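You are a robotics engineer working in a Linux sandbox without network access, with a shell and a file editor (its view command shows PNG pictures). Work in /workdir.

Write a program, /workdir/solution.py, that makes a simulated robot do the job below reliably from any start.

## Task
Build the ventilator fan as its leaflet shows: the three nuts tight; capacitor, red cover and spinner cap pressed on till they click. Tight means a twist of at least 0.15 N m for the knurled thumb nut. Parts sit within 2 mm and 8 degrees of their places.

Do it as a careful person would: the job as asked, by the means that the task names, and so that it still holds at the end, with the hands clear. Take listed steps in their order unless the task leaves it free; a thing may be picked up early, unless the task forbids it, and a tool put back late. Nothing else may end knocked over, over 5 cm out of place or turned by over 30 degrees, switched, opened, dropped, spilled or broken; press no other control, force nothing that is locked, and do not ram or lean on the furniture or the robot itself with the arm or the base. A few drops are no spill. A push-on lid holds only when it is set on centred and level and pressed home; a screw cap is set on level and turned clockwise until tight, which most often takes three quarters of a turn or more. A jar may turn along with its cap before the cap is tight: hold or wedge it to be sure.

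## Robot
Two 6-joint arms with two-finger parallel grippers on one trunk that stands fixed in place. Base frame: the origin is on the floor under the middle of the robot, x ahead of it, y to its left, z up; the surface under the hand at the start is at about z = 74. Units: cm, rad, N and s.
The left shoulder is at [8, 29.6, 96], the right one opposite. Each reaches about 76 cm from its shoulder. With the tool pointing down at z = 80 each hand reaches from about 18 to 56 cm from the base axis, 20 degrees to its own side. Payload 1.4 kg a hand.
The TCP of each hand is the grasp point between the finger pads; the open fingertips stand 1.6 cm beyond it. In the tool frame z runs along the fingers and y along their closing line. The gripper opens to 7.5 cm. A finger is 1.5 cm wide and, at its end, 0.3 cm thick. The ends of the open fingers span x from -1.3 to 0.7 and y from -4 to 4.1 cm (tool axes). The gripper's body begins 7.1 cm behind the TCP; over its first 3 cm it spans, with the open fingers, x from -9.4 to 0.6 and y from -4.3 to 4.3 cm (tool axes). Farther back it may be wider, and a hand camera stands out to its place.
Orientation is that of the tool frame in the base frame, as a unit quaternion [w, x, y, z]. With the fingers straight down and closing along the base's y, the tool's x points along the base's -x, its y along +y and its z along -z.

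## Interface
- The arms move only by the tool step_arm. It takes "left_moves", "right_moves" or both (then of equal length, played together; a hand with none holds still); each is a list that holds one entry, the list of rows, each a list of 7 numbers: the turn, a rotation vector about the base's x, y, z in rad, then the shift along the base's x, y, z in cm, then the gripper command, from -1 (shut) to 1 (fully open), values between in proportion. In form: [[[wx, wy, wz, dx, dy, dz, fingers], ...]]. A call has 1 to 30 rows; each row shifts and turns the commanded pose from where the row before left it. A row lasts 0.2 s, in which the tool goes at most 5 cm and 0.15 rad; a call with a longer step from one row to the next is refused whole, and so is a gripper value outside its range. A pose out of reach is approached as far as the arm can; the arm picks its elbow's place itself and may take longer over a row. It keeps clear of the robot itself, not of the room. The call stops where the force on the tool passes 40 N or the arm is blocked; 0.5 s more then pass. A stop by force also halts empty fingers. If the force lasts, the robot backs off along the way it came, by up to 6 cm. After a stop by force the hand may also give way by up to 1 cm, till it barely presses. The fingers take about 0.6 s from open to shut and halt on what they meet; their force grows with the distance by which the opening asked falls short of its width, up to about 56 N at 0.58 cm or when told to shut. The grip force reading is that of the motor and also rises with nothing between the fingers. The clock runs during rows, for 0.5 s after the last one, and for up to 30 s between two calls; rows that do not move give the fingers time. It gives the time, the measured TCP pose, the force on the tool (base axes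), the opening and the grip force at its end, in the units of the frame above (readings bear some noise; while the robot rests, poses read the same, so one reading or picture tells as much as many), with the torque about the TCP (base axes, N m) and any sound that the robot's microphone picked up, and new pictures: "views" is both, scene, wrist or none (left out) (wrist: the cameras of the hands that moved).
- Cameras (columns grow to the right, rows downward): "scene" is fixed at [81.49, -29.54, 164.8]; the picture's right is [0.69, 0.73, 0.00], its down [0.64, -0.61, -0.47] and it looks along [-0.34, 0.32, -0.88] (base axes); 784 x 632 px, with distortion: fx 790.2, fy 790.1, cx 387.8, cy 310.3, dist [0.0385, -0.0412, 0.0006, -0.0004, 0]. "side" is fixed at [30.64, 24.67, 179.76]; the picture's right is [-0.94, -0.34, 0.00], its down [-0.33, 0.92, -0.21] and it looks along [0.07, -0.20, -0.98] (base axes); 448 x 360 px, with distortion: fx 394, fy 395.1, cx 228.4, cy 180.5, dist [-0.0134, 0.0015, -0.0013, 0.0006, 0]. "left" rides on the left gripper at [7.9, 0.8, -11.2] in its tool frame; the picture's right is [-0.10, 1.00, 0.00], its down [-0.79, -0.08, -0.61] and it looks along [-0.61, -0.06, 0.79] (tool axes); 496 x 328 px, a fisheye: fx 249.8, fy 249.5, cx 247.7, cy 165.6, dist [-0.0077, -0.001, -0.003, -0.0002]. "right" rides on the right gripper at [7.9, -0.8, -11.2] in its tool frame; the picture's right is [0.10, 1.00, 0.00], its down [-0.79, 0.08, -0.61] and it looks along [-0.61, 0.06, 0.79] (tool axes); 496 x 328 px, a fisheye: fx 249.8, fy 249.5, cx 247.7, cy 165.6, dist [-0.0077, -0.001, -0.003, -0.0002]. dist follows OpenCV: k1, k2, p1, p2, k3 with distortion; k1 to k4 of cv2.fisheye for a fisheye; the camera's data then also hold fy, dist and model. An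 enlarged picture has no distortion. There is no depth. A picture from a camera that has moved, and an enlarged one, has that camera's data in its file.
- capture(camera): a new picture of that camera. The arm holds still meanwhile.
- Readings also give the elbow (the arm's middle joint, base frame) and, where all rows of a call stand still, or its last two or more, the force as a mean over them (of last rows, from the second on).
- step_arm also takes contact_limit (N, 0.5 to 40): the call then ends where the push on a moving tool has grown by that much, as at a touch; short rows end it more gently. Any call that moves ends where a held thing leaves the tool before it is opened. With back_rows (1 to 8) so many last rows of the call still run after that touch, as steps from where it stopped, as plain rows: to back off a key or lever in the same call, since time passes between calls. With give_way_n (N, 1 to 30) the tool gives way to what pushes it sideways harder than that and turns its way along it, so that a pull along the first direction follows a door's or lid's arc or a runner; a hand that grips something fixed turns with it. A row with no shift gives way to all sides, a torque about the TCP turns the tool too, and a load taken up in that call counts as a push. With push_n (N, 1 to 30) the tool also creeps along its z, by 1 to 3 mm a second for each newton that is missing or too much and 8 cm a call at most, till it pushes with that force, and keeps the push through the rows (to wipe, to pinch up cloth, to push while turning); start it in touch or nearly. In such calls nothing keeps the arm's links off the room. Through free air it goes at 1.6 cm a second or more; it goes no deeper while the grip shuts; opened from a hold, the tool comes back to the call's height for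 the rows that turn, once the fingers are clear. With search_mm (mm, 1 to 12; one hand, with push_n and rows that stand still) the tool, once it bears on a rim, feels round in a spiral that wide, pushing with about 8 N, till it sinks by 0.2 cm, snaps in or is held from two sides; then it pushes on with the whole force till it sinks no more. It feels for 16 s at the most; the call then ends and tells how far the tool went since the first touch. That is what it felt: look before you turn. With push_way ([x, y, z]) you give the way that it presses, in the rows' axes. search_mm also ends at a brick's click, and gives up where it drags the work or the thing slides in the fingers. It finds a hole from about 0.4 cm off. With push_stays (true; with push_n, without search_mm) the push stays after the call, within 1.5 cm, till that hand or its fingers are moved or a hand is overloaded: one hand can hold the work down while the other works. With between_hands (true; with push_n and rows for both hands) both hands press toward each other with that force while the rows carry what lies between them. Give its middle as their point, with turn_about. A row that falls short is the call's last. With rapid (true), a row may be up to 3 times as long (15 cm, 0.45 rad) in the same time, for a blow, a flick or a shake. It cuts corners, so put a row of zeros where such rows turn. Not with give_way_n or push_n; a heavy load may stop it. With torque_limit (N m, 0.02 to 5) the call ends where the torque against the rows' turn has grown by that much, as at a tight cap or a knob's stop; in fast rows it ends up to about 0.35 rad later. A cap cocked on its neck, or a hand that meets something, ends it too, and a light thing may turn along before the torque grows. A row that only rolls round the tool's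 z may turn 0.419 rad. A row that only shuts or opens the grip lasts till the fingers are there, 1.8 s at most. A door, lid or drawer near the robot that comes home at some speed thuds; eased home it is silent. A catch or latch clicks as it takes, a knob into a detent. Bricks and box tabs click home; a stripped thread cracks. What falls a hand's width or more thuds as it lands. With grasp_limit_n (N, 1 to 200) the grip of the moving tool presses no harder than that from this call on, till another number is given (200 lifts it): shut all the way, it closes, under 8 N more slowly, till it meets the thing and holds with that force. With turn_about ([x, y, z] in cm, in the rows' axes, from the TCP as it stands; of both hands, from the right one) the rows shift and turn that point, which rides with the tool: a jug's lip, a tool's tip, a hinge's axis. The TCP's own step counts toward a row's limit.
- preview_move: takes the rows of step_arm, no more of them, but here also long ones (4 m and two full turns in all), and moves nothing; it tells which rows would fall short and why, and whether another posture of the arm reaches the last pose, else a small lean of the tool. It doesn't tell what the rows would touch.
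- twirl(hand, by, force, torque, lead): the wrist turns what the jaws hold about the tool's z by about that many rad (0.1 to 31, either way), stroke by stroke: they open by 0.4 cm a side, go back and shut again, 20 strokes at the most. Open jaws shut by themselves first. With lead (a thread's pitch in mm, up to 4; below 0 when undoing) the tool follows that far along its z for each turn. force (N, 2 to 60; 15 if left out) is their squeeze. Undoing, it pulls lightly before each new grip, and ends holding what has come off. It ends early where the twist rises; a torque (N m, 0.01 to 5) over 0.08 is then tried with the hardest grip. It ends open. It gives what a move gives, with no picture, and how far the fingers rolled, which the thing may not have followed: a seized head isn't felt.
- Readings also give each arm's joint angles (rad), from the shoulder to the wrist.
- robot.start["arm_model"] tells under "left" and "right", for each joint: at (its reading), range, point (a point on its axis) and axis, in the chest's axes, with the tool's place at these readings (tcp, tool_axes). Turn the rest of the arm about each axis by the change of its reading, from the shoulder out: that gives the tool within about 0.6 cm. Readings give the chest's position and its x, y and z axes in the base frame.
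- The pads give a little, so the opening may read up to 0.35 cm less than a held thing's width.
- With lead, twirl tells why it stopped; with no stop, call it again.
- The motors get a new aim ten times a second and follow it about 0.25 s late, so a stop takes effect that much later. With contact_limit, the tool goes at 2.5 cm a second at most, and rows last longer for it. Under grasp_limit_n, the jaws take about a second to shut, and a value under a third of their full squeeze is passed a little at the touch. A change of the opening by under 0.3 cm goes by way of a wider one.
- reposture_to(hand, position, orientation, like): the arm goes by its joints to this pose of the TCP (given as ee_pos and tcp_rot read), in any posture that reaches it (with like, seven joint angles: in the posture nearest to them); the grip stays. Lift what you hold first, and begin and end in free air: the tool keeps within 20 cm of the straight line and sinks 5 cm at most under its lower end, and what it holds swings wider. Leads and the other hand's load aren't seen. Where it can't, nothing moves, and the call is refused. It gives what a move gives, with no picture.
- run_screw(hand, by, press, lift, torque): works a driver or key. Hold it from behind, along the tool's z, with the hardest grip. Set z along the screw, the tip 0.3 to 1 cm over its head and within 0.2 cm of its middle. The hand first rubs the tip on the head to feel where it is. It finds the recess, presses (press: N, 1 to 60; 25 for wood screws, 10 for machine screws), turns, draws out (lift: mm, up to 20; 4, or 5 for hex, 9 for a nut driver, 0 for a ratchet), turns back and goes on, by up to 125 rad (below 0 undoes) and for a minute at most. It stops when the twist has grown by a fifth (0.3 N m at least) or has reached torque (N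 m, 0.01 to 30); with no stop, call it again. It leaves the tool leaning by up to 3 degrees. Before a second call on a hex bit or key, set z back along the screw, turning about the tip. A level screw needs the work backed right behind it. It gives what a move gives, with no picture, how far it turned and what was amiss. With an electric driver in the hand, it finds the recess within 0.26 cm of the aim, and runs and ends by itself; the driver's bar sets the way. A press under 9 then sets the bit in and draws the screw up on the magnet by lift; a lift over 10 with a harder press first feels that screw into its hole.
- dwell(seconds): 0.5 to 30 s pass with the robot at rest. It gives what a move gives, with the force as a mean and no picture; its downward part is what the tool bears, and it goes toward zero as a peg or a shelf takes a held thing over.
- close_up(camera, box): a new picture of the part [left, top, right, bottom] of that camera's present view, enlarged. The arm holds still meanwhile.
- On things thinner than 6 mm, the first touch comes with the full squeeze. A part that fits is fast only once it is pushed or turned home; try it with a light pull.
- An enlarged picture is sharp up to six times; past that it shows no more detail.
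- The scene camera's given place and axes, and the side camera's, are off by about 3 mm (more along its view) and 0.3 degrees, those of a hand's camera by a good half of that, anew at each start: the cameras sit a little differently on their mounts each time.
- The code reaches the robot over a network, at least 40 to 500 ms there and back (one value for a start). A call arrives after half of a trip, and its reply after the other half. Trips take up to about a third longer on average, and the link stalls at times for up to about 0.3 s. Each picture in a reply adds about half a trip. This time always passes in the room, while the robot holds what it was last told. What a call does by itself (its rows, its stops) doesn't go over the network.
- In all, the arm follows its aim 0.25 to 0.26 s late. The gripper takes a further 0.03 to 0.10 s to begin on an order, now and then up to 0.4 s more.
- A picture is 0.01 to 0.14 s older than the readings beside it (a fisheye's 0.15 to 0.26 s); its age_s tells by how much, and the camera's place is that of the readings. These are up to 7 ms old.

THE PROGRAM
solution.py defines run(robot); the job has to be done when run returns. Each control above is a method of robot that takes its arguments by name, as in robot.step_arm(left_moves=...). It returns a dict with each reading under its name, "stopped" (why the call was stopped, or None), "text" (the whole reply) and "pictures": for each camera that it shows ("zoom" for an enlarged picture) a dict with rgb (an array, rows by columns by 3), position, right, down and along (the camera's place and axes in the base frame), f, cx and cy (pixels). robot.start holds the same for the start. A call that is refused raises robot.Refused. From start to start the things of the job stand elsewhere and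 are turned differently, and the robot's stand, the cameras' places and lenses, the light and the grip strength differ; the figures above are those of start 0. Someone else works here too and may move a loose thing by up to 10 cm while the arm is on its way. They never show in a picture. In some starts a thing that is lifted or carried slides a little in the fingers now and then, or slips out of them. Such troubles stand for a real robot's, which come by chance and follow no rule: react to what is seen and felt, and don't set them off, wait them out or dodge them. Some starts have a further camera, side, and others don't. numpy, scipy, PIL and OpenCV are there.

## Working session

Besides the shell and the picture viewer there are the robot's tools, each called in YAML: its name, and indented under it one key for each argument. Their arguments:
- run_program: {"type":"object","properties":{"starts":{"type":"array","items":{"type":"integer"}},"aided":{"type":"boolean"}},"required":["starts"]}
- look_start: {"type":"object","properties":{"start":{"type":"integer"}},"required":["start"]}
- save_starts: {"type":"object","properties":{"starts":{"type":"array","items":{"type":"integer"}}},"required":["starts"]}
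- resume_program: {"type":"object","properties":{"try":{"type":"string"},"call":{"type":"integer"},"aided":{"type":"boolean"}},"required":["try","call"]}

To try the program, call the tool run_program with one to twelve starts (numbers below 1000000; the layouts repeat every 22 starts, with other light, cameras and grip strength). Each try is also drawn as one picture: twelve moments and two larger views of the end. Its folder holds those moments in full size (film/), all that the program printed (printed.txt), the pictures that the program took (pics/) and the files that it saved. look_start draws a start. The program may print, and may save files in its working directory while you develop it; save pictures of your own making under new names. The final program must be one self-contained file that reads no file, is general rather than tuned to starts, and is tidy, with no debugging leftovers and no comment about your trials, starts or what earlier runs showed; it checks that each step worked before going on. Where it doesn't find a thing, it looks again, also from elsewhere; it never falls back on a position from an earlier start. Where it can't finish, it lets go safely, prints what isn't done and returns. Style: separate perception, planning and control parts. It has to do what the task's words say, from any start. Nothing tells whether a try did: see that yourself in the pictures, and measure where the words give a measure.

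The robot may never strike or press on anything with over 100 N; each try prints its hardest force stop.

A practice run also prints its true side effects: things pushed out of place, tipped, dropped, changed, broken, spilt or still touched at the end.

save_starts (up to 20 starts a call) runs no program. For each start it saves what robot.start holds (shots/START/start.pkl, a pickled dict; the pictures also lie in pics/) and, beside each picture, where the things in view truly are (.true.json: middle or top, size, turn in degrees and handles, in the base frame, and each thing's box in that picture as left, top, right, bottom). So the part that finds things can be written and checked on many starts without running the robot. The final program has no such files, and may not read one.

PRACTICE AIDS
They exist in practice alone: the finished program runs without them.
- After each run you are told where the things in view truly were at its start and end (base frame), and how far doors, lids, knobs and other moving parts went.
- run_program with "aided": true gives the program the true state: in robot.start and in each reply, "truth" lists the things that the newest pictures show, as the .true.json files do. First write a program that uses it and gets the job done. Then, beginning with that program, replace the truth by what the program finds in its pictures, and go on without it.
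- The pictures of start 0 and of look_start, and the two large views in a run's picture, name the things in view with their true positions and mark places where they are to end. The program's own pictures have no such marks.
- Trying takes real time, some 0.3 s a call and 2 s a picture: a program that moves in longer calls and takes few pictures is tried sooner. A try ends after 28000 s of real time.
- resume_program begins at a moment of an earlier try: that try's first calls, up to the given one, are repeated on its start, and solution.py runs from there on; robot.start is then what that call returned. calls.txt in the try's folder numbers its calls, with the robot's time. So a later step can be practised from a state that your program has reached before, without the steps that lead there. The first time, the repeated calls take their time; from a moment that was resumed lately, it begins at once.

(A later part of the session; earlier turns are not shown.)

```bash
cd /workdir && ls && wc -l src/* && cat build.sh && cat src/a_geometry.py
```

```text
__pycache__
build.sh
dev
pics
runs
shots
solution.py
src
src_v1
src_v2
src_v3
start0
v
   113 src/a_geometry.py
   201 src/b_solids.py
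    86 src/c_robot.py
   192 src/d_parts.py
   186 src/e_fitting.py
   147 src/f_calibration.py
   271 src/g_finding.py
   666 src/h_planning.py
   212 src/i_arm.py
   604 src/j_job.py
  2678 total
#!/bin/bash
# usage: build.sh [extra dev files...]
cd /workdir; cat src/*.py "$@" | python -c "import sys;print(sys.stdin.read().rstrip())" > solution.py; python -m py_compile solution.py && wc -l solution.py
"""Builds the ventilator fan that the leaflet shows.

Units are cm, rad, N and s. A pose is a 4 x 4 matrix. The file has four parts: models of the
robot and the things, perception, planning, and control.
"""
import contextlib
import copy
import functools
import heapq
import itertools

import cv2
import numpy as np
from scipy.spatial import ConvexHull
from scipy.spatial.transform import Rotation

cv2.setNumThreads(1)

# ======================================================================================
# Geometry
# ======================================================================================

TABLE = 74.0
EX, EY, EZ = np.eye(3)


def rot(vector):
    return cv2.Rodrigues(np.asarray(vector, float))[0]


def rotvec(matrix):
    skew = 0.5 * np.array([matrix[2, 1] - matrix[1, 2], matrix[0, 2] - matrix[2, 0], matrix[1, 0] - matrix[0, 1]])
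    cosine = (np.trace(matrix[:3, :3]) - 1) / 2
    if cosine < -0.9:
        return Rotation.from_matrix(matrix[:3, :3]).as_rotvec()
    return unit(skew) * np.arctan2(norm(skew), cosine)


def pose(turn=None, place=(0, 0, 0)):
    result = np.eye(4)
    if turn is not None:
        result[:3, :3] = turn
    result[:3, 3] = place
    return result


def upright(x, y, z, yaw=0.0):
    return pose(rot([0, 0, yaw]), (x, y, z))


def inverse(at):
    return pose(at[:3, :3].T, -at[:3, :3].T @ at[:3, 3])


def carry(at, points):
    return np.asarray(points, float) @ at[:3, :3].T + at[:3, 3]


def shifted(at, shift):
    return pose(at[:3, :3], at[:3, 3] + shift)


def turned(at, vector, about):
    turn = rot(vector)
    return pose(turn @ at[:3, :3], about + turn @ (at[:3, 3] - about))


def nudged(at, offset):
    """A pose after a shift and a turn about its own origin, six numbers in the outer axes."""
    return pose(rot(offset[3:]) @ at[:3, :3], at[:3, 3] + offset[:3])


def offset_between(start, end):
    return np.concatenate([end[:3, 3] - start[:3, 3], rotvec(end[:3, :3] @ start[:3, :3].T)])


def spread_of(shifts, turns, axes=np.eye(3), pivot=np.zeros(3)):
    """The covariance of a pose that may shift along the axes and turn about a point beside its origin."""
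    slopes = np.block([[axes, np.cross(pivot, axes.T).T], [np.zeros((3, 3)), axes]])
    return slopes * np.square(np.concatenate([np.broadcast_to(v, 3) for v in (shifts, turns)])) @ slopes.T


def norm(vector):
    return np.sqrt(np.square(vector).sum(-1))


def unit(vector):
    vector = np.asarray(vector, float)
    return vector / np.maximum(norm(vector), 1e-12)[..., None]


def wrap(angle, period=2 * np.pi):
    return (angle + period / 2) % period - period / 2


def yaw_of(at):
    return np.arctan2(at[1, 0] - at[0, 1], at[0, 0] + at[1, 1])


def degrees(first, last, step=5):
    return np.radians(np.arange(first, last + 1, step))


def swing(start, end):
    """The least turn that takes one unit vector to another, as a rotation vector."""
    axis = np.cross(start, end)
    return unit(axis) * np.arctan2(norm(axis), start @ end)


def angle_between(first, second):
    return np.arctan2(norm(np.cross(first, second)), first @ second)
```

```bash
cd /workdir && cat src/h_planning.py
```

```text
# ======================================================================================
# Planning: the room, and clearances in it
# ======================================================================================

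class Room:
    """The things on the table, the bounds of the table itself, and finds that proved false."""

    def __init__(self):
        self.things, self.ruled_out, self.last_missed = [], [], np.array([70, 10, TABLE])
        self.near, self.left = 18.5, 40.0

    @property
    def frame(self):
        return self.of_kind(FRAME)[0]

    def of_kind(self, kind):
        return [thing for thing in self.things if thing.kind is kind]

    def loose(self, kind=None):
        fixed = [part for thing in self.things for part in thing.fitted]
        return [thing for thing in self.without(*fixed)
                if thing.kind not in (BOARD, LEAFLET, FRAME) and kind in (None, thing.kind)]

    def missing(self):
        return [kind for kind in dict.fromkeys(KIT) for _ in range(KIT.count(kind) - len(self.of_kind(kind)))]

    def without(self, *things):
        return [thing for thing in self.things if thing not in things]

    def cleared_of(self, *things):
        """The room as it would be without some things."""
        room = copy.copy(self)
        room.things = self.without(*things)
        return room

    def around(self, thing):
        """The things that stand in the same column as a thing."""
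        return [other for other in self.without(thing) if norm((other.middle - thing.middle)[:2]) < 1]

    def is_ruled_out(self, thing):
        return any(other.kind is thing.kind and norm(other.middle - thing.middle) < 2 for other in self.ruled_out)

    def support(self, place):
        """The height of the table, the board or the frame's plate under a place."""
        for thing in self.of_kind(BOARD) + self.of_kind(FRAME):
            slab = thing.solids[0]
            if (np.abs(carry(inverse(thing.at), [*place[:2], TABLE])[:2]) < slab.half[:2]).all():
                return TABLE + slab.middle[2] + slab.half[2]
        return TABLE

    def bounds_clearance(self, points):
        x, y, z = points.T
        return min((z - TABLE).min(), (self.left - y).min(), np.maximum(x - self.near, z - TABLE - 14).min())


def clearance(body, corners, things):
    """How far a body with these corners stays from some things; exact up to about 2 cm."""
    low, high = corners.min(0) - 2, corners.max(0) + 2
    least, clouds = 2.0, []
    for thing in things:
        size = thing.kind.radius + thing.kind.height / 2
        if (thing.middle + size > low).all() and (thing.middle - size < high).all():
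            cloud = carry(thing.at, thing.kind.cloud)
            clouds.append(cloud[((cloud > low) & (cloud < high)).all(1)])
            if thing.kind.radius > 2.5:
                least = min(least, thing.distance(corners).min())
    if clouds and len(points := np.vstack(clouds)):
        least = min(least, body.distance(points).min())
    return least


def hand_clearance(room, tool, opening, things):
    """The hand's least distance from the things, and that from the table and its bounds."""
    hand = Body(finger_solids(round(10 * opening)) + PALM + CAMERA_MOUNT, tool)
    corners = hand.outline()
    return clearance(hand, corners, things), room.bounds_clearance(corners)


def load_clearance(room, kind, at, things):
    corners = carry(at, kind.outline)
    return min(clearance(Body(kind.solids, at), corners, things), room.bounds_clearance(corners))


def footprint_distance(thing, points):
    planes = ConvexHull(thing.outline()[:, :2]).equations
    return (points[:, :2] @ planes[:, :2].T + planes[:, 2]).max(1)


def backed_off(tool, distance):
    return shifted(tool, -distance * tool[:3, 2])


def awkwardness(arm, tools):
    """A cost for how near its limits an arm comes at some poses; None if one is out of reach."""
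    worst = 0.0
    for tool in tools:
        q = arm.calibration.readings(tool)
        if q is None:
            return None
        worst = max(worst, 0.25 * abs(q[5]) + 0.4 * abs(q[4] - np.pi / 2) + 2 * max(0, 0.7 - q[2])
                    + 4 * max(0, 0.1 - limit_margin(q)))
    return worst


def crowding(room, tools, opening, things, least=0.05):
    """A cost for how near the hand comes to things at some poses; None if it meets one."""
    worst = 0.0
    for tool in tools:
        from_things, from_bounds = hand_clearance(room, tool, opening, things)
        if from_things < least or from_bounds < 0.05:
            return None
        worst = max(worst, 3 * max(0, 0.7 - from_things))
    return worst


def cheapest(options, *stages):
    """A good option and its cost. Each stage adds a cost, or None to reject; later ones run only as needed."""
    queue = [(0.0, k, 0, 0.0, option) for k, option in enumerate(options)]
    while queue:
        _, k, done, cost, option = heapq.heappop(queue)
        if done == len(stages):
            return option, cost
        if (extra := stages[done](option)) is not None:
            heapq.heappush(queue, (cost + extra - 0.5 * done, k, done + 1, cost + extra, option))
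    return None, np.inf


def widest_opening(room, tool, width, things):
    """How far the fingers can open from a width, there and on their way out."""
    for spare in (1.6, 1.2, 0.8):
        opening = min(width + spare, WIDEST)
        if all(hand_clearance(room, backed_off(tool, back), opening, things)[0] > 0.2 for back in (0, 1.5)):
            return opening
    return min(width + 0.5, WIDEST)


def way_up(room, thing):
    """How far a thing must rise till it is off any peg or holder."""
    return next((rise for rise in (1.3, 2.2) if load_clearance(
        room, thing.kind, shifted(thing.at, (rise - 0.7) * EZ), room.without(thing)) > 0.1), 3.0)


def way_out(room, tool, thing, way=None):
    """How far the hand must back off, against its fingers or another way, till they are past a thing."""
    way = tool[:3, 2] if way is None else way
    for distance in np.arange(2.0, 12, 0.5):
        if hand_clearance(room, shifted(tool, -distance * way), 0, [thing])[0] > 1.2:
            return distance
    return 12.0


def hidden_share(eye, thing, things):
    """How much of a thing the others hide from an eye."""
    sights = thing.middle + 0.8 * (thing.outline() - thing.middle)[::1 + len(thing.kind.outline) // 20] - eye
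    near = [other for other in things if norm(other.middle - eye) < 20 + other.kind.radius]
    return np.mean(np.any([other.cast(eye, unit(sights))[0] < norm(sights) for other in near], 0))


# ======================================================================================
# Planning: grips
# ======================================================================================

LEANS = degrees(-35, 55)


class Grip:
    """A way to hold a thing: hold is the tool's pose in the thing's frame at the pose start.

    The hand comes in along way, from the distance back. Before that it looks from higher by lift.
    """

    def __init__(self, start, hold, width, cost):
        self.start, self.hold, self.width, self.cost = start, hold, width, cost
        self.tool, self.opening = start @ hold, WIDEST
        self.way, self.back, self.lift = self.tool[:3, 2], 0.0, 0.0

    def before(self, distance):
        return shifted(self.tool, -distance * self.way)

    @property
    def lookout(self):
        return shifted(self.before(self.back), self.lift * EZ)


def closing_lines(at, width):
    """The level lines along which the fingers can close on a band, in its thing's frame, and the widths."""
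    up = at[2, :3]
    if not np.isscalar(width):
        return [(sign * line, w) for line, w in zip((EX, EY), width) for sign in (1, -1) if abs(line @ up) < 0.35]
    if abs(up[2]) > 0.98:
        return [(rot([0, 0, angle])[:, 1], width) for angle in degrees(0, 350, 10)]
    return [(sign * unit(np.cross(EZ, up)), width) for sign in (1, -1)]


def reaching(room, thing, at, turn, point, depth, width):
    """The hold whose fingertips go so far past a point of a thing, or as far as the ground lets them.

    Slanting fingers end in a corner, which has to come at least level with the point.
    """
    axes = at[:3, :3] @ turn
    sine, roll, cosine = np.abs(axes[2])
    floor = min(thing.outline()[:, 2].min(), room.support(thing.middle))
    beyond = min(depth, (carry(at, point)[2] - floor - 0.12 - 0.6 * sine - (width / 2 + 1) * roll) / cosine)
    ahead = (axes[:, 2] * [1, 1, 0]) @ at[:3, :3] * max(0, 0.75 * sine - beyond)
    return pose(turn, point + ahead - turn[:, 2] * (FINGERTIP - beyond))


def band_grips(room, thing, leans):
    """Grips round a thing's axis. Their lean is the tilt that the tool has when the thing is upright."""
    starts = [thing.at] + [thing.end_for_end()] * thing.kind.two_ended
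    for at, (band, low, high) in itertools.product(starts, thing.kind.bands):
        for (line, width), lean in itertools.product(closing_lines(at, band), leans):
            turn = tool_turn(np.arctan2(-line[0], line[1]), lean)
            slant = angle_between(at[:3, :3] @ turn[:, 2], -EZ)
            depth = np.clip((high - low) / 2, 0.25, 0.9)
            lowest = min(low + depth * max(0, np.cos(lean)) + 0.58 * abs(np.sin(lean)), high - 0.15)
            heights = [lowest] + [high - 0.45] * int(lean < -0.3 and high - lowest > 0.7)
            for height in heights if slant < 0.99 else []:
                hold = reaching(room, thing, at, turn, EZ * height, depth, width)
                yield Grip(at, hold, width, (abs(lean) + slant) / 2)


def plain_grips(room, thing):
    """Grips across a thing's thickest part, however it lies. On a round side they need not close level."""
    kind, axes = thing.kind, thing.at[:3, :3]
    lying, point = abs(axes[2, 2]) < 0.25, EZ * kind.patch[2]
    rolls = degrees(-30, 30, 10) if lying and not kind.period else [0.0]
    lines = [(line, np.ptp(kind.outline @ line), roll)
             for line, _ in closing_lines(thing.at, kind.bands[0][0]) for roll in rolls]
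    if abs(axes[2, 2]) < 0.1 and kind.height < 5.5:
        lines, point = lines + [(EZ, kind.height, 0.0), (-EZ, kind.height, 0.0)], kind.middle
    for (line, width, roll), tilt in itertools.product(lines, LEANS):
        x, y, _ = axes @ line
        turn = rot(roll * EZ) @ axes.T @ tool_turn(np.arctan2(-x, y), tilt)
        hold = reaching(room, thing, thing.at, turn, point, 0.7, width)
        if width < WIDEST - 0.6 and (carry(hold, FINGERTIP * EZ) - point) @ turn[:, 2] > 0.15 * abs(roll):
            yield Grip(thing.at, hold, width, abs(tilt) + 2 * abs(roll))


def reach_cost(arm, near, spare, grip):
    """A cost for reaching a grip with some cm to spare; near is a tool pose to keep close to."""
    outward = unit((grip.tool[:3, 3] - arm.linkage.base) * [1, 1, 0])
    cost = awkwardness(arm, [shifted(grip.tool, spare * outward), shifted(grip.tool, 1.5 * EZ), grip.before(4)])
    change = 0 if near is None or cost is None else 2 * norm(offset_between(near, grip.tool)[3:])
    return None if cost is None else cost + grip.cost + change


def entry_cost(room, thing, grip):
    """A cost for getting the fingers round a thing. It chooses how far they open for that."""
    if hand_clearance(room, grip.tool, grip.width + 0.4, [thing])[0] < 0:
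        return None
    way_in = [grip.before(distance) for distance in (0, 1.5, 3)]
    for spare, extra in ((1.6, 0.0), (1.0, 0.4), (0.6, 1.0)):
        grip.opening = min(grip.width + spare, WIDEST)
        cost = crowding(room, way_in, grip.opening, room.without(thing), 0.08 + 0.1 * min(thing.misses, 2))
        if cost is not None:
            return cost + extra
    return None


def lookout_cost(room, arm, thing, grip):
    """A cost for seeing a thing before the fingers go in. It chooses where the hand waits for that."""
    grip.back = way_out(room, grip.tool, thing, grip.way) + (thing.rival is not None)
    low = TABLE + 5 - (grip.before(grip.back) @ arm.calibration.lens())[2, 3]
    for lift in np.arange(np.clip(low, 0, 2.5), 5.1, 1.25):
        grip.lift = lift
        hidden = hidden_share((grip.lookout @ arm.calibration.lens())[:3, 3], thing, room.without(thing))
        if hidden < 0.25:
            break
    if hidden > 0.6 or arm.calibration.readings(grip.lookout) is None:
        return None
    return 0.3 * grip.lift + 2 * max(0, hidden - 0.25)


def best_grip(room, arm, thing, grips, onward=lambda grip: 0.0, near=None):
    """The best grip with which an arm can lift a thing, and its cost. Each miss asks for wider margins."""
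    if norm((thing.middle - arm.linkage.base)[:2]) > 74:
        return None, np.inf
    return cheapest(grips, partial(reach_cost, arm, near, 0.4 * min(thing.misses, 3)), partial(entry_cost, room, thing),
                    partial(lookout_cost, room, arm, thing), onward)


# ======================================================================================
# Planning: errands, in each of which an arm brings a thing elsewhere
# ======================================================================================

SITE = np.array([33.0, 0.0])
NUT_OPENING = 3.4


def best_release(room, arm, hold, width, places, rise, things, onward=lambda at: 0.0):
    """The best of some (cost, pose) pairs for a held thing that comes from so far above, and its cost."""
    def tools(at):
        return [shifted(at @ hold, EZ * height) for height in (0, rise, rise / 2)]

    def reach(place):
        cost = awkwardness(arm, tools(place[1])[:2] + [shifted(place[1] @ hold, -0.7 * EZ)])
        return None if cost is None else cost + place[0]

    best, cost = cheapest(places, reach, lambda place: crowding(room, tools(place[1]), width + 0.6, things),
                          lambda place: onward(place[1]))
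    return best and best[1], cost


def turns_of(at, period):
    return [at @ upright(0, 0, 0, angle) for angle in np.arange(0, 2 * np.pi - 0.01, period or np.radians(10))]


def free_spots(room, arm, thing, takers, keep_clear):
    """Some (cost, place) pairs on the table that have room round them and suit an arm and one of the takers."""
    x, y = np.meshgrid(np.arange(room.near + 6, 50, 1.5), np.arange(-44, room.left - 7, 1.5))
    spots = np.stack([x.ravel(), y.ravel()], 1)
    size = max(thing.kind.radius, thing.kind.height / 2)
    gaps = np.min([footprint_distance(other, spots) for other in [*room.without(thing), *keep_clear]], 0) - size
    reach = np.min([norm(spots - taker.linkage.base[:2]) for taker in takers], 0)
    gaps[reach > 46] = 0
    costs = (0.4 * np.maximum(5.5 - gaps, 0) + 0.25 * np.maximum(np.abs(reach - 35) - 5, 0)
             + 0.1 * np.maximum(norm(spots - arm.linkage.base[:2]) - 42, 0)
             + 0.015 * norm(spots - thing.middle[:2]) + 0.15 * np.maximum(29 - spots[:, 0], 0))
    chosen = []
    for k in np.argsort(costs):
        if gaps[k] > 1.2 and len(chosen) < 7 and all(norm(spots[k] - spot) > 5 for _, spot in chosen):
            chosen.append((costs[k], spots[k]))
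< truncated lines 324-357 >
... on from a pose; None if the sequel is not possible from there."""
        if not self.sequel:
            return 0.0
        left, room = Thing(self.thing.kind, at), self.room.cleared_of(self.thing)
        yaw = yaw_of(at) % left.kind.period if left.kind.period and abs(at[2, 2]) > 0.9 else 0
        key = tuple(np.r_[left.middle[:2], 4 * at[:2, 2], 4 * yaw].round())
        if key not in self.prospects:
            self.prospects[key] = min(self.sequel(room, arm, left).plan().cost for arm in self.takers)
        return 0.3 * self.prospects[key] if np.isfinite(self.prospects[key]) else None

    def release(self, hold, width, drop=0.0, onward=None):
        """The best pose in which to let the thing go, up to drop over its place, and its cost."""
        places = [(cost, shifted(at, drop * EZ)) for cost, at in self.places(hold)]
        return best_release(self.room, self.arm, hold, width, places, self.rise, self.room.without(self.thing),
                            onward or self.onward)

    def destination(self):
        """Where to let the thing go, as it truly lies in the fingers; None if there is no such pose."""
        places = (self.release(self.arm.hold, self.arm.grip.width, drop, onward)[0]
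                  for onward in (self.onward, lambda at: 0.0) for drop in (0, 0.15, 0.3, 0.5))
        return next((place for place in places if place is not None), None)

    def sort_of(self, hold):
        """What the release depends on."""
        return tuple(hold[2].round(1))

    def plan(self, near=None):
        costs = {}

        def release_cost(grip):
            key = grip.width, self.sort_of(grip.hold)
            if key not in costs:
                costs[key] = self.release(grip.hold, grip.width)[1]
            return costs[key] if np.isfinite(costs[key]) else None

        self.grip, self.cost = best_grip(self.room, self.arm, self.thing, self.grips(), release_cost, near)
        self.cost += self.thing.misses
        return self


class Moving(Errand):
    """Takes a thing to a free spot and leaves it lying as it does."""

    def grips(self):
        return plain_grips(self.room, self.thing)

    def places(self, hold):
        return resting_places(self.thing.kind, self.thing.at[:3, :3], self.spots)

    def sort_of(self, hold):
        return tuple((self.thing.at @ hold)[2].round(1))


class Tipping(Moving):
    """Takes a thing that stands on its head to a free spot and lays it on its side."""

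    def places(self, hold):
        upended = rot(swing(self.thing.at[:3, 2], -EZ)) @ self.thing.at[:3, :3]
        return [place for sign in (1, -1)
                for place in resting_places(self.thing.kind, upended @ rot(sign * np.pi / 2 * hold[:3, 1]), self.spots)]


class Raking(Errand):
    """Drags a low thing a few cm with the fingertips, to where the fingers can get round it."""

    LENGTH = 4.5

    def grips(self):
        """The fingers come down behind the thing, as a fork or shut; far out they lie on their side."""
        thing, width = self.thing, 2 * min(self.thing.kind.radius, self.thing.kind.height)
        ground, corners = self.room.support(thing.middle), thing.outline() - thing.middle
        shapes = [(tilt, 0.0, opening) for tilt in degrees(0, 50, 10) for opening in (0.5 * width, 0.0)]
        shapes += [(tilt, roll, 0.0) for tilt in degrees(54, 70, 4) for roll in degrees(-90, 90, 30) if abs(roll) > 0.1]
        for (tilt, roll, opening), heading in itertools.product(shapes, degrees(0, 350, 10)):
            turn = tool_turn(heading, tilt) @ rot(roll * EZ)
            tips = np.array([(x, y, FINGERTIP) for x in (-0.55, 0.6) for y in (-0.22, 0.22)]) @ turn.T
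            low = tips[tips[:, 2] < tips[:, 2].min() + 0.05].mean(0) if tilt else turn @ [0.6, 0, FINGERTIP]
            for skew in (0.0, 0.35, -0.35):
                way = -rot((heading + skew) * EZ)[:, 0]
                tip = np.r_[(thing.middle - way * (0.6 - (corners @ way).min()))[:2], ground + 0.15]
                grip = Grip(np.eye(4), pose(turn, tip - low), 0.0, tilt + abs(skew) + 0.7 * (opening == 0))
                grip.opening, grip.way, grip.stroke = opening, -EZ, self.LENGTH * way
                yield grip

    def stroke_cost(self, grip):
        room, thing, others = self.room, self.thing, self.room.without(self.thing)
        gaps = [load_clearance(room, thing.kind, shifted(thing.at, part * grip.stroke + 0.35 * EZ), others)
                for part in (0, 0.33, 0.67, 1)]
        blocked = min(gaps) < min(gaps[0], 0.1) - 0.1 or gaps[-1] < 0.1
        if blocked or room.support(thing.middle + 1.2 * grip.stroke) != room.support(thing.middle):
            return None
        tools = [shifted(grip.tool, part * grip.stroke + rise * EZ) for part in (0, 0.5, 1) for rise in (0, 2)]
        return None if awkwardness(self.arm, tools[-2:]) is None else crowding(room, tools, grip.opening, others)

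    def outlook(self, grip):
        """A cost for taking the thing after a stroke or, if that is still not possible, for its distance."""
        key = tuple(grip.stroke.round(1))
        if key not in self.prospects:
            left, room = Thing(self.thing.kind, shifted(self.thing.at, grip.stroke)), self.room.cleared_of(self.thing)
            self.prospects[key] = min(min(best_grip(room, arm, left, plain_grips(room, left))[1],
                                          0.15 * norm(left.middle - arm.linkage.base)) for arm in self.takers)
        return self.prospects[key]

    def plan(self, near=None):
        low = self.thing.outline()[:, 2].max() < self.room.support(self.thing.middle) + 2.9
        self.grip, self.cost = cheapest(self.grips() if low else [], partial(reach_cost, self.arm, near, 0),
                                        self.stroke_cost, partial(lookout_cost, self.room, self.arm, self.thing),
                                        self.outlook)
        return self


class Fitting(Errand):
    """Takes a part to its place on the frame."""

    def __init__(self, room, arm, thing, step):
        super().__init__(room, arm, thing)
        self.step, self.rise = step, step.gates[0] + 2.4

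    def grips(self):
        return band_grips(self.room, self.thing, self.step.leans)

    def places(self, hold):
        return [(2 * short, shifted(at, short * EZ)) for short in np.arange(0, self.step.short + 0.01, 0.125)
                for at in turns_of(self.room.frame.at @ self.step.place, self.step.period)]

    def sort_of(self, hold):
        return super().sort_of(hold), round(10 * (yaw_of(hold @ pose(DOWN)) % self.step.period)) if self.step.period else 0


class Siting(Errand):
    """Takes the frame to where both arms work well."""

    def __init__(self, room, arm, site):
        super().__init__(room, arm, room.frame)
        self.site = site

    def places(self, hold):
        return [(10 * abs(yaw), self.site @ upright(0, 0, 0, yaw)) for yaw in (0, 0.06, -0.06)]

    def sort_of(self, hold):
        return tuple(hold[:3].round(2).ravel())


def site_cost(at):
    """The frame stands best in the middle, with no stud between the shaft and the robot."""
    x, y = np.abs(at[:2, 3] - SITE)
    stud, holder = carry(at, [[*stud, 0] for stud in STUDS])[:, 0].min(), carry(at, [*HOLDER, 0])[0]
    return 0.1 * x * x + 0.06 * y * y + 0.8 * max(0, 30.5 - stud) + 0.6 * max(0, 27.5 - holder)


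def in_the_way(room, site):
    """The things that lie where the frame is to stand."""
    plate = Thing(FRAME, site)
    return [thing for thing in room.without(room.frame)
            if footprint_distance(plate, carry(thing.at, thing.kind.cloud)).min() < 1.0]


def choose_site(room, arms):
    """A pose for the frame to which an arm can bring it, with as little as can be to clear away."""
    frame = room.frame
    sites = [upright(*SITE + shift, TABLE, yaw) for shift in pixel_grid([-2, -8], [6, 8], 5)
             for yaw in yaw_of(frame.at) + degrees(-80, 80, 20)]

    def clearing(site):
        things = in_the_way(room, site)
        return 2.5 * len(things) if all(thing in room.loose() and thing.kind is not ROTOR for thing in things) else None

    def carrying(site):
        if site is frame.at:
            return 0.0
        cost = min(Siting(room.cleared_of(*in_the_way(room, site)), arm, site).plan().cost for arm in arms)
        return 1 + 0.3 * cost if np.isfinite(cost) else None

    return cheapest([frame.at, *sites], site_cost, clearing, carrying)[0]


def first_feasible(*groups):
    """The cheapest errand of the first group that has one which can be done."""
    for errands in groups:
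        best = min((errand.plan() for errand in errands), key=lambda errand: errand.cost, default=None)
        if best and best.grip:
            return best
    return None


def removal(room, arms, thing, keep_clear):
    """An errand that takes a thing out of the way."""
    return first_feasible([Errand(room, arm, thing, arms, keep_clear) for arm in arms],
                          [Moving(room, arm, thing, arms, keep_clear) for arm in arms])


def ways_on(room, arm, thing, step, takers):
    """The errands that bring a thing nearer to its place, the most direct one first."""
    fitting, tipping = partial(Fitting, step=step), partial(Tipping, sequel=Errand)
    standing = [] if thing.kind is ROTOR else [Errand(room, arm, thing, takers, sequel=fitting)]
    if thing.tilt > 2.3 and not thing.kind.two_ended:
        others = [Tipping(room, arm, thing, takers, sequel=Errand), Moving(room, arm, thing, takers, sequel=tipping)]
    elif abs(thing.at[2, 2]) < 0.25:
        others = [Moving(room, arm, thing, takers, sequel=Errand if standing else fitting)]
    else:
        others = []
    return [fitting(room, arm, thing), *standing, *others]


def next_errand(room, arms, step, roundabout=True):
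    """The errand that fits a part for a step, or else one that makes that easier."""
    things = room.loose(step.kind)
    hold = pose(DOWN, EZ * (step.kind.bands[0][2] + FINGERTIP - 0.4))
    takers = [arm for arm in arms if Fitting(room, arm, things[0], step).release(hold, 2.0)[0] is not None] or arms
    ways = [ways_on(room, arm, thing, step, takers) for arm in arms for thing in things]
    errand = first_feasible(*([way[k] for way in ways if k < len(way)] for k in range(4)))
    if errand or not roundabout:
        return errand
    gaps = {other: min(norm(other.middle - thing.middle) for thing in things) - other.kind.radius
            for other in room.loose() if other not in things}
    neighbours = sorted((other for other in gaps if gaps[other] < 14), key=gaps.get)[:4]
    for other in neighbours:
        if next_errand(room.cleared_of(other), arms, step, False) and (errand := removal(room, arms, other, [other])):
            return errand
    raking = first_feasible([Raking(room, arm, thing, arms) for arm in arms for thing in things])
    return raking or next(filter(None, (removal(room, arms, other, [other]) for other in neighbours)), None)


def nut_stroke(room, arm, step, hold, things):
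    """A nut's pose at the start of the longest clockwise stroke that the hand can make, and the stroke's angle."""
    places = turns_of(room.frame.at @ step.place, 0)[::-1]
    free = [awkwardness(arm, [at @ hold, shifted(at @ hold, 3.5 * EZ)]) is not None
            and crowding(room, [at @ hold], NUT_OPENING, things) is not None
            and crowding(room, [at @ hold], NUT_OPENING, room.of_kind(ROTOR), 0.4) is not None for at in places]
    runs = [len(list(itertools.takewhile(bool, free[k:] + free[:k]))) - 1 for k in range(len(free))]
    first, count = int(np.argmax(runs)), min(max(runs), 17)
    if count < 4:
        return None, 0.0
    return places[(first + (max(runs) - count) // 2) % len(places)], count * 2 * np.pi / len(places)


# ======================================================================================
# Planning: viewpoints and routes
# ======================================================================================

def viewpoint(room, arm, point, distance, swerve=0.0, tilt=0.1):
    """A pose of the tool, high over all things, from which its camera sees a point; None if there is none."""
    way = (point - arm.linkage.base) * [1, 1, 0]
    turn = tool_turn(np.arctan2(way[1], way[0]) + swerve, tilt)
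    best = pose(turn, point - turn @ (arm.calibration.lens()[:3, 3] + distance * np.array([-0.35, 0, 0.94])))
    for pull, height in itertools.product(sorted(range(-8, 30, 2), key=abs), (87, 92)):
        tool = shifted(best, EZ * max(0, height - best[2, 3]) - pull * unit(way))
        if arm.calibration.readings(tool, 0.08) is not None and min(hand_clearance(room, tool, WIDEST, room.things)) > 1.9:
            return tool
    return None


def folded(swivel):
    return np.array([swivel, -0.45, 1.9, 1.5, np.pi / 2, 0])


def out_of_view(linkage, eye):
    """The folded posture in which an arm hides least of the table from the scene camera's eye."""
    rays = unit(pixel_grid([22, -42], [72, 42], 24) @ [EX, EY] + TABLE * EZ - eye)

    def hidden(q):
        tool, joints = linkage.chain(q)
        limbs = strung(np.vstack([joints, tool[:3, 3]]), 3) - eye
        return (norm(np.cross(limbs[:, None], rays)).min(0) < 7).mean()

    swivels = [0.0, 0.5] if linkage.sign > 0 else [0.5, 0.0, -0.6, -1.2]
    return min(map(folded, swivels), key=hidden)


def raised(arm, tool, height):
    """Joint readings for the tool lifted to a height, and drawn in as far as that takes."""
    tool = shifted(tool, EZ * max(0, height - tool[2, 3]))
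    inward = unit((arm.linkage.base - tool[:3, 3]) * [1, 1, 0])
    for pull in sorted(range(-12, 25), key=abs):
        q = arm.calibration.readings(shifted(tool, inward * pull))
        if q is not None:
            return q
    return None


def route(room, arm, goal):
    """Joint readings along the lowest way to the goal's on which the hand and its load stay clear."""
    things = room.without(arm.load)

    def gap(q):
        tool = arm.calibration.tool(q)
        least = min(hand_clearance(room, tool, arm.opening, things))
        if arm.load:
            least = min(least, load_clearance(room, arm.load.kind, tool @ inverse(arm.hold), things))
        return least

    ends = [(arm.linkage.tool(q)[:3, 3], gap(q)) for q in (arm.q, goal)]
    best, best_shortfall = [arm.q, goal], np.inf
    for height in (0, 80, 84, 88, 92, 96, 100):
        vias = [raised(arm, arm.calibration.tool(q), height) for q in (arm.q, goal)]
        path = [arm.q] + [q for q in vias if q is not None] + [goal]
        shortfall = 0.0
        for q in strung(np.array(path), 0.04):
            place = arm.linkage.tool(q)[:3, 3]
            wanted = min(1.8, *(free - 0.15 + 0.3 * norm((place - end)[:2]) for end, free in ends))
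            shortfall = max(shortfall, wanted - gap(q))
            if shortfall >= best_shortfall:
                break
        if shortfall < best_shortfall:
            best, best_shortfall = path, shortfall
        if shortfall <= 0:
            break
    return best
```

```bash
cd /workdir && sed -n 320,360p src/h_planning.py; cat src/i_arm.py
```

```text
    chosen = []
    for k in np.argsort(costs):
        if gaps[k] > 1.2 and len(chosen) < 7 and all(norm(spots[k] - spot) > 5 for _, spot in chosen):
            chosen.append((costs[k], spots[k]))
    return chosen


def resting_places(kind, turn, spots):
    """The (cost, pose) pairs for a thing with some turn, and any turn about the vertical, at these spots."""
    at = pose(turn, -(turn @ kind.middle) * [1, 1, 0] - EZ * (kind.outline @ turn[2]).min())
    return [(cost, upright(*spot, TABLE, yaw) @ at) for cost, spot in spots for yaw in degrees(0, 345, 15)]


class Errand:
    """Takes a thing to a free spot and stands it upright there, for one of the takers to go on with.

    sequel makes the errand that has to be possible from there.
    """

    rise = 1.5

    def __init__(self, room, arm, thing, takers=(), keep_clear=(), sequel=None):
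        self.room, self.arm, self.thing = room, arm, thing
        self.takers, self.keep_clear, self.sequel = takers or [arm], keep_clear, sequel
        self.grip, self.cost, self.prospects = None, np.inf, {}

    def grips(self):
        return band_grips(self.room, self.thing, LEANS)

    def spots(self):
        return free_spots(self.room, self.arm, self.thing, self.takers, self.keep_clear)

    def places(self, hold):
        return resting_places(self.thing.kind, np.eye(3), self.spots)

    def onward(self, at):
        """A cost for going on from a pose; None if the sequel is not possible from there."""
        if not self.sequel:
            return 0.0
        left, room = Thing(self.thing.kind, at), self.room.cleared_of(self.thing)
# ======================================================================================
# Control: one arm
# ======================================================================================

STILL = [np.zeros(6)]
STIFFNESS, SAG = 4.5, 0.5


class Setback(Exception):
    """A step did not go as planned; it may be tried again."""


class FrameLost(Setback):
    """The frame has to be found again."""


class Link:
    """The robot and its newest readings."""

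    def __init__(self, robot):
        self.robot, self.readings, self.snaps = robot, dict(robot.start), 0

    def call(self, control, **arguments):
        try:
            reply = getattr(self.robot, control)(**arguments)
        except self.robot.Refused as refusal:
            raise Setback(f"the robot refused {control}: {refusal}") from refusal
        self.readings.update(reply)
        self.snaps += any(line.startswith("heard") and ("snap" in line or "click" in line)
                          for line in reply["text"].splitlines())
        return reply

    def close_up(self, camera, box):
        return self.call("close_up", camera=camera, box=[int(round(side)) for side in box])["pictures"]["zoom"]

    def scene(self):
        """A sharp view of the whole table, from nine enlarged pictures."""
        whole = self.call("capture", camera="scene")["pictures"]["scene"]
        size = np.array(whole["rgb"].shape[1::-1])
        corners = pixel_grid([0, 0], 0.627 * size, 3)
        return View(stitched(whole, [self.close_up("scene", [*low, *(low + 0.372 * size)]) for low in corners]))


def box_round(pixels, size, margin, aspect=1.0):
    """A box inside a picture of that size, round some pixels, not enlarged more than is sharp."""
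    low, high = np.clip([pixels.min(0) - margin, pixels.max(0) + margin], 0, size)
    width = np.clip(max((high - low) * [1, aspect]), size[0] / 6, min(size[0], size[1] * aspect))
    extent = np.array([width, width / aspect])
    corner = np.clip((low + high - extent) / 2, 0, size - extent)
    return [*corner, *(corner + extent)]


class Arm:
    """Moves one hand. Poses of the tool are true ones, as the calibration tells them.

    aim is where the readings are meant to be. What the joints' lag needs on top of that stays in the
    robot's command from move to move.
    """

    def __init__(self, link, side):
        self.link, self.side = link, side
        self.linkage = Linkage(side, link.readings["chest position"])
        self.optics = link.robot.start["pictures"][side]
        self.parked = folded(0.0 if side == "left" else -0.3)
        self.out_of_view = out_of_view(self.linkage, np.array(link.robot.start["pictures"]["scene"]["position"]))
        self.aim = self.linkage.tool(self.q)
        self.calibration = Calibration(self.linkage, inverse(self.aim) @ camera_pose(self.optics))
        self.calibrated, self.asked = False, WIDEST
        self.load, self.hold, self.grip = None, None, None

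    def reading(self, name):
        return self.link.readings[f"{self.side}_{name}"]

    @property
    def q(self):
        return np.delete(self.reading("joint angles"), 2)

    @property
    def tool(self):
        return self.calibration.tool(self.q)

    @property
    def opening(self):
        return self.reading("gripper_width")

    @property
    def load_pose(self):
        return self.tool @ inverse(self.hold)

    @property
    def lost_load(self):
        return self.load is not None and self.opening < max(0.12, 0.6 * self.grip.width - 0.1)

    def joints_for(self, tool):
        """The joint readings for a pose or, if that is just too far, for one a little nearer."""
        inward = unit(self.linkage.base - tool[:3, 3])
        for pull in np.arange(0, 2, 0.15):
            if (q := self.calibration.readings(shifted(tool, pull * inward), -0.1)) is not None:
                return q
        raise Setback(f"the {self.side} arm cannot reach that far")

    def send(self, rows, **options):
        """Plays rows of shifts and turns. It gives why the arm was stopped, if it was."""
        fingers = float(np.clip(2 * self.asked / WIDEST - 1, -1, 1))
        for first in range(0, len(rows), 30):
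            moves = [[*map(float, row[3:]), *map(float, row[:3]), fingers] for row in rows[first:first + 30]]
            reply = self.link.call("step_arm", **{f"{self.side}_moves": [moves]}, **options)
            stopped = reply["stopped"]
            if stopped or "out of reach" in reply["text"]:
                self.aim = self.linkage.tool(self.q)
            if self.lost_load:
                raise Setback(f"the {self.load.kind.name} slipped out of the fingers")
            if stopped:
                return stopped
        return None

    def play(self, joints, wait=0, rest=0, **options):
        aims = [self.aim] + [self.linkage.tool(q) for q in joints]
        self.aim = aims[-1]
        return self.send(wait * STILL + [offset_between(a, b) for a, b in itertools.pairwise(aims)] + rest * STILL,
                         **options)

    def follow(self, path, speed=18.0):
        """Goes through some joint readings, starting and ending gently."""
        fine = np.vstack([strung(np.array(path), 0.02), path[-1]])
        tools = [self.linkage.tool(q) for q in fine]
        steps = np.array([offset_between(a, b) for a, b in itertools.pairwise(tools)])
        times = np.r_[0, np.cumsum(np.maximum(norm(steps[:, :3]) / speed, norm(steps[:, 3:]) / 0.65) + 1e-9)]
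        count = int(times[-1] / 0.2) + 3
        pace = np.minimum(np.minimum(np.arange(count), np.arange(count)[::-1]) * 0.4 + 0.25, 1)
        at_times = np.cumsum(pace) / pace.sum() * times[-1]
        self.aim = tools[0]
        joints = np.column_stack([np.interp(at_times, times, column) for column in fine.T])
        if stopped := self.play(joints, rest=1):
            raise Setback(f"the {self.side} arm was stopped on its way: {stopped}")

    def glide(self, goal, speed=5.0, spin=0.5, **options):
        """Goes straight to a pose. It gives why the arm was stopped, if it was."""
        start = self.calibration.tool(self.linkage.joints(self.aim))
        offset = offset_between(start, goal)
        count = int(max(norm(offset[:3]) / (0.2 * speed), norm(offset[3:]) / (0.2 * spin))) + 1
        return self.play([self.joints_for(nudged(start, offset * (k + 1) / count)) for k in range(count)], **options)

    def nudge(self, offset, rows=2):
        """Moves the command by a small offset from where the tool is, and leaves the aim as it was."""
        step = offset_between(self.linkage.tool(self.q), self.linkage.tool(self.joints_for(nudged(self.tool, offset))))
        rows = max(rows, int(max(norm(step[:3]), norm(step[3:]) / 0.1)) + 1)
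        return self.send([step / rows] * rows + STILL)

    def close_in(self, goal, way=-EZ, stride=0.5, careful=1.5):
        """Comes to a pose along a line in short strides, making up for the joints' lag at each.

        Going on in one direction keeps the joints' friction the same. It gives how far off the hand ends.
        """
        idle, before = 0, np.inf
        for count in range(9):
            error = offset_between(self.tool, goal)
            left = error[:3] @ way
            idle, before = idle + (left > before - 0.08), left
            if count and left < 0.1 or idle > 2:
                break
            advance = left - careful if left > careful + stride else left / max(np.ceil(left / stride - 0.2), 1)
            gain = 0.7 if count else 0.9
            if self.nudge(np.r_[gain * (error[:3] - left * way) + advance * way, gain * error[3:] * (count < 2)]):
                return np.inf
        self.aim = self.linkage.tool(self.joints_for(goal))
        return norm(offset_between(self.tool, goal)[:3])

    def back_to(self, goal):
        """Draws the hand back to a pose, however far its command has run on into what it touched."""
        for _ in range(3):
            way = goal[:3, 3] - self.tool[:3, 3]
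            self.aim = self.linkage.tool(self.q)
            self.glide(shifted(goal, 0.6 * unit(way)), rest=1)
            if (goal[:3, 3] - self.tool[:3, 3]) @ unit(way) < 0.7:
                return

    def set_fingers(self, opening):
        self.asked = opening
        self.send(2 * STILL)

    def ease_off(self):
        self.send(10 * STILL, push_n=1, push_way=[0, 0, -1])
        self.aim[2, 3] = self.reading("ee_pos")[2] - np.clip(self.reading("mean force")[2] / STIFFNESS, 0, 1.5)

    def push(self, force, seconds):
        """Pushes straight down, then eases off to a light touch."""
        self.send(round(seconds / 0.2) * STILL, push_n=force, push_way=[0, 0, -1])
        self.ease_off()

    def wiggle(self, force):
        """Bears down for a moment while the aim circles, too little to slide but enough to free a jam."""
        depth = self.aim[2, 3] - self.reading("ee_pos")[2] + force / STIFFNESS
        angles = np.arange(15) * np.pi / 3
        swell = np.minimum(np.minimum(np.arange(15), np.arange(15)[::-1]) / 2, 1)
        path = np.stack([0.4 * np.cos(angles), 0.4 * np.sin(angles), -depth + 0 * angles], 1) * swell[:, None]
        self.send([np.r_[step, 0, 0, 0] for step in np.diff(path, axis=0)])

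    def picture_of(self, points, margin=1.0):
        """A picture round some points, and the joint readings when it was taken."""
        camera = self.tool @ self.calibration.lens()
        local = carry(inverse(camera), points)
        across = norm(local[:, :2])
        pixels = local[:, :2] * (np.arctan2(across, local[:, 2]) / across)[:, None] * self.optics["f"]
        pixels += [self.optics["cx"], self.optics["cy"]]
        size = np.array(self.optics["rgb"].shape[1::-1])
        margin *= self.optics["f"] / norm(local.mean(0))
        picture = self.link.close_up(self.side, box_round(pixels, size, margin))
        q = self.linkage.joints(camera_pose(picture) @ inverse(self.calibration.mount))
        return picture, self.q if q is None else q
```

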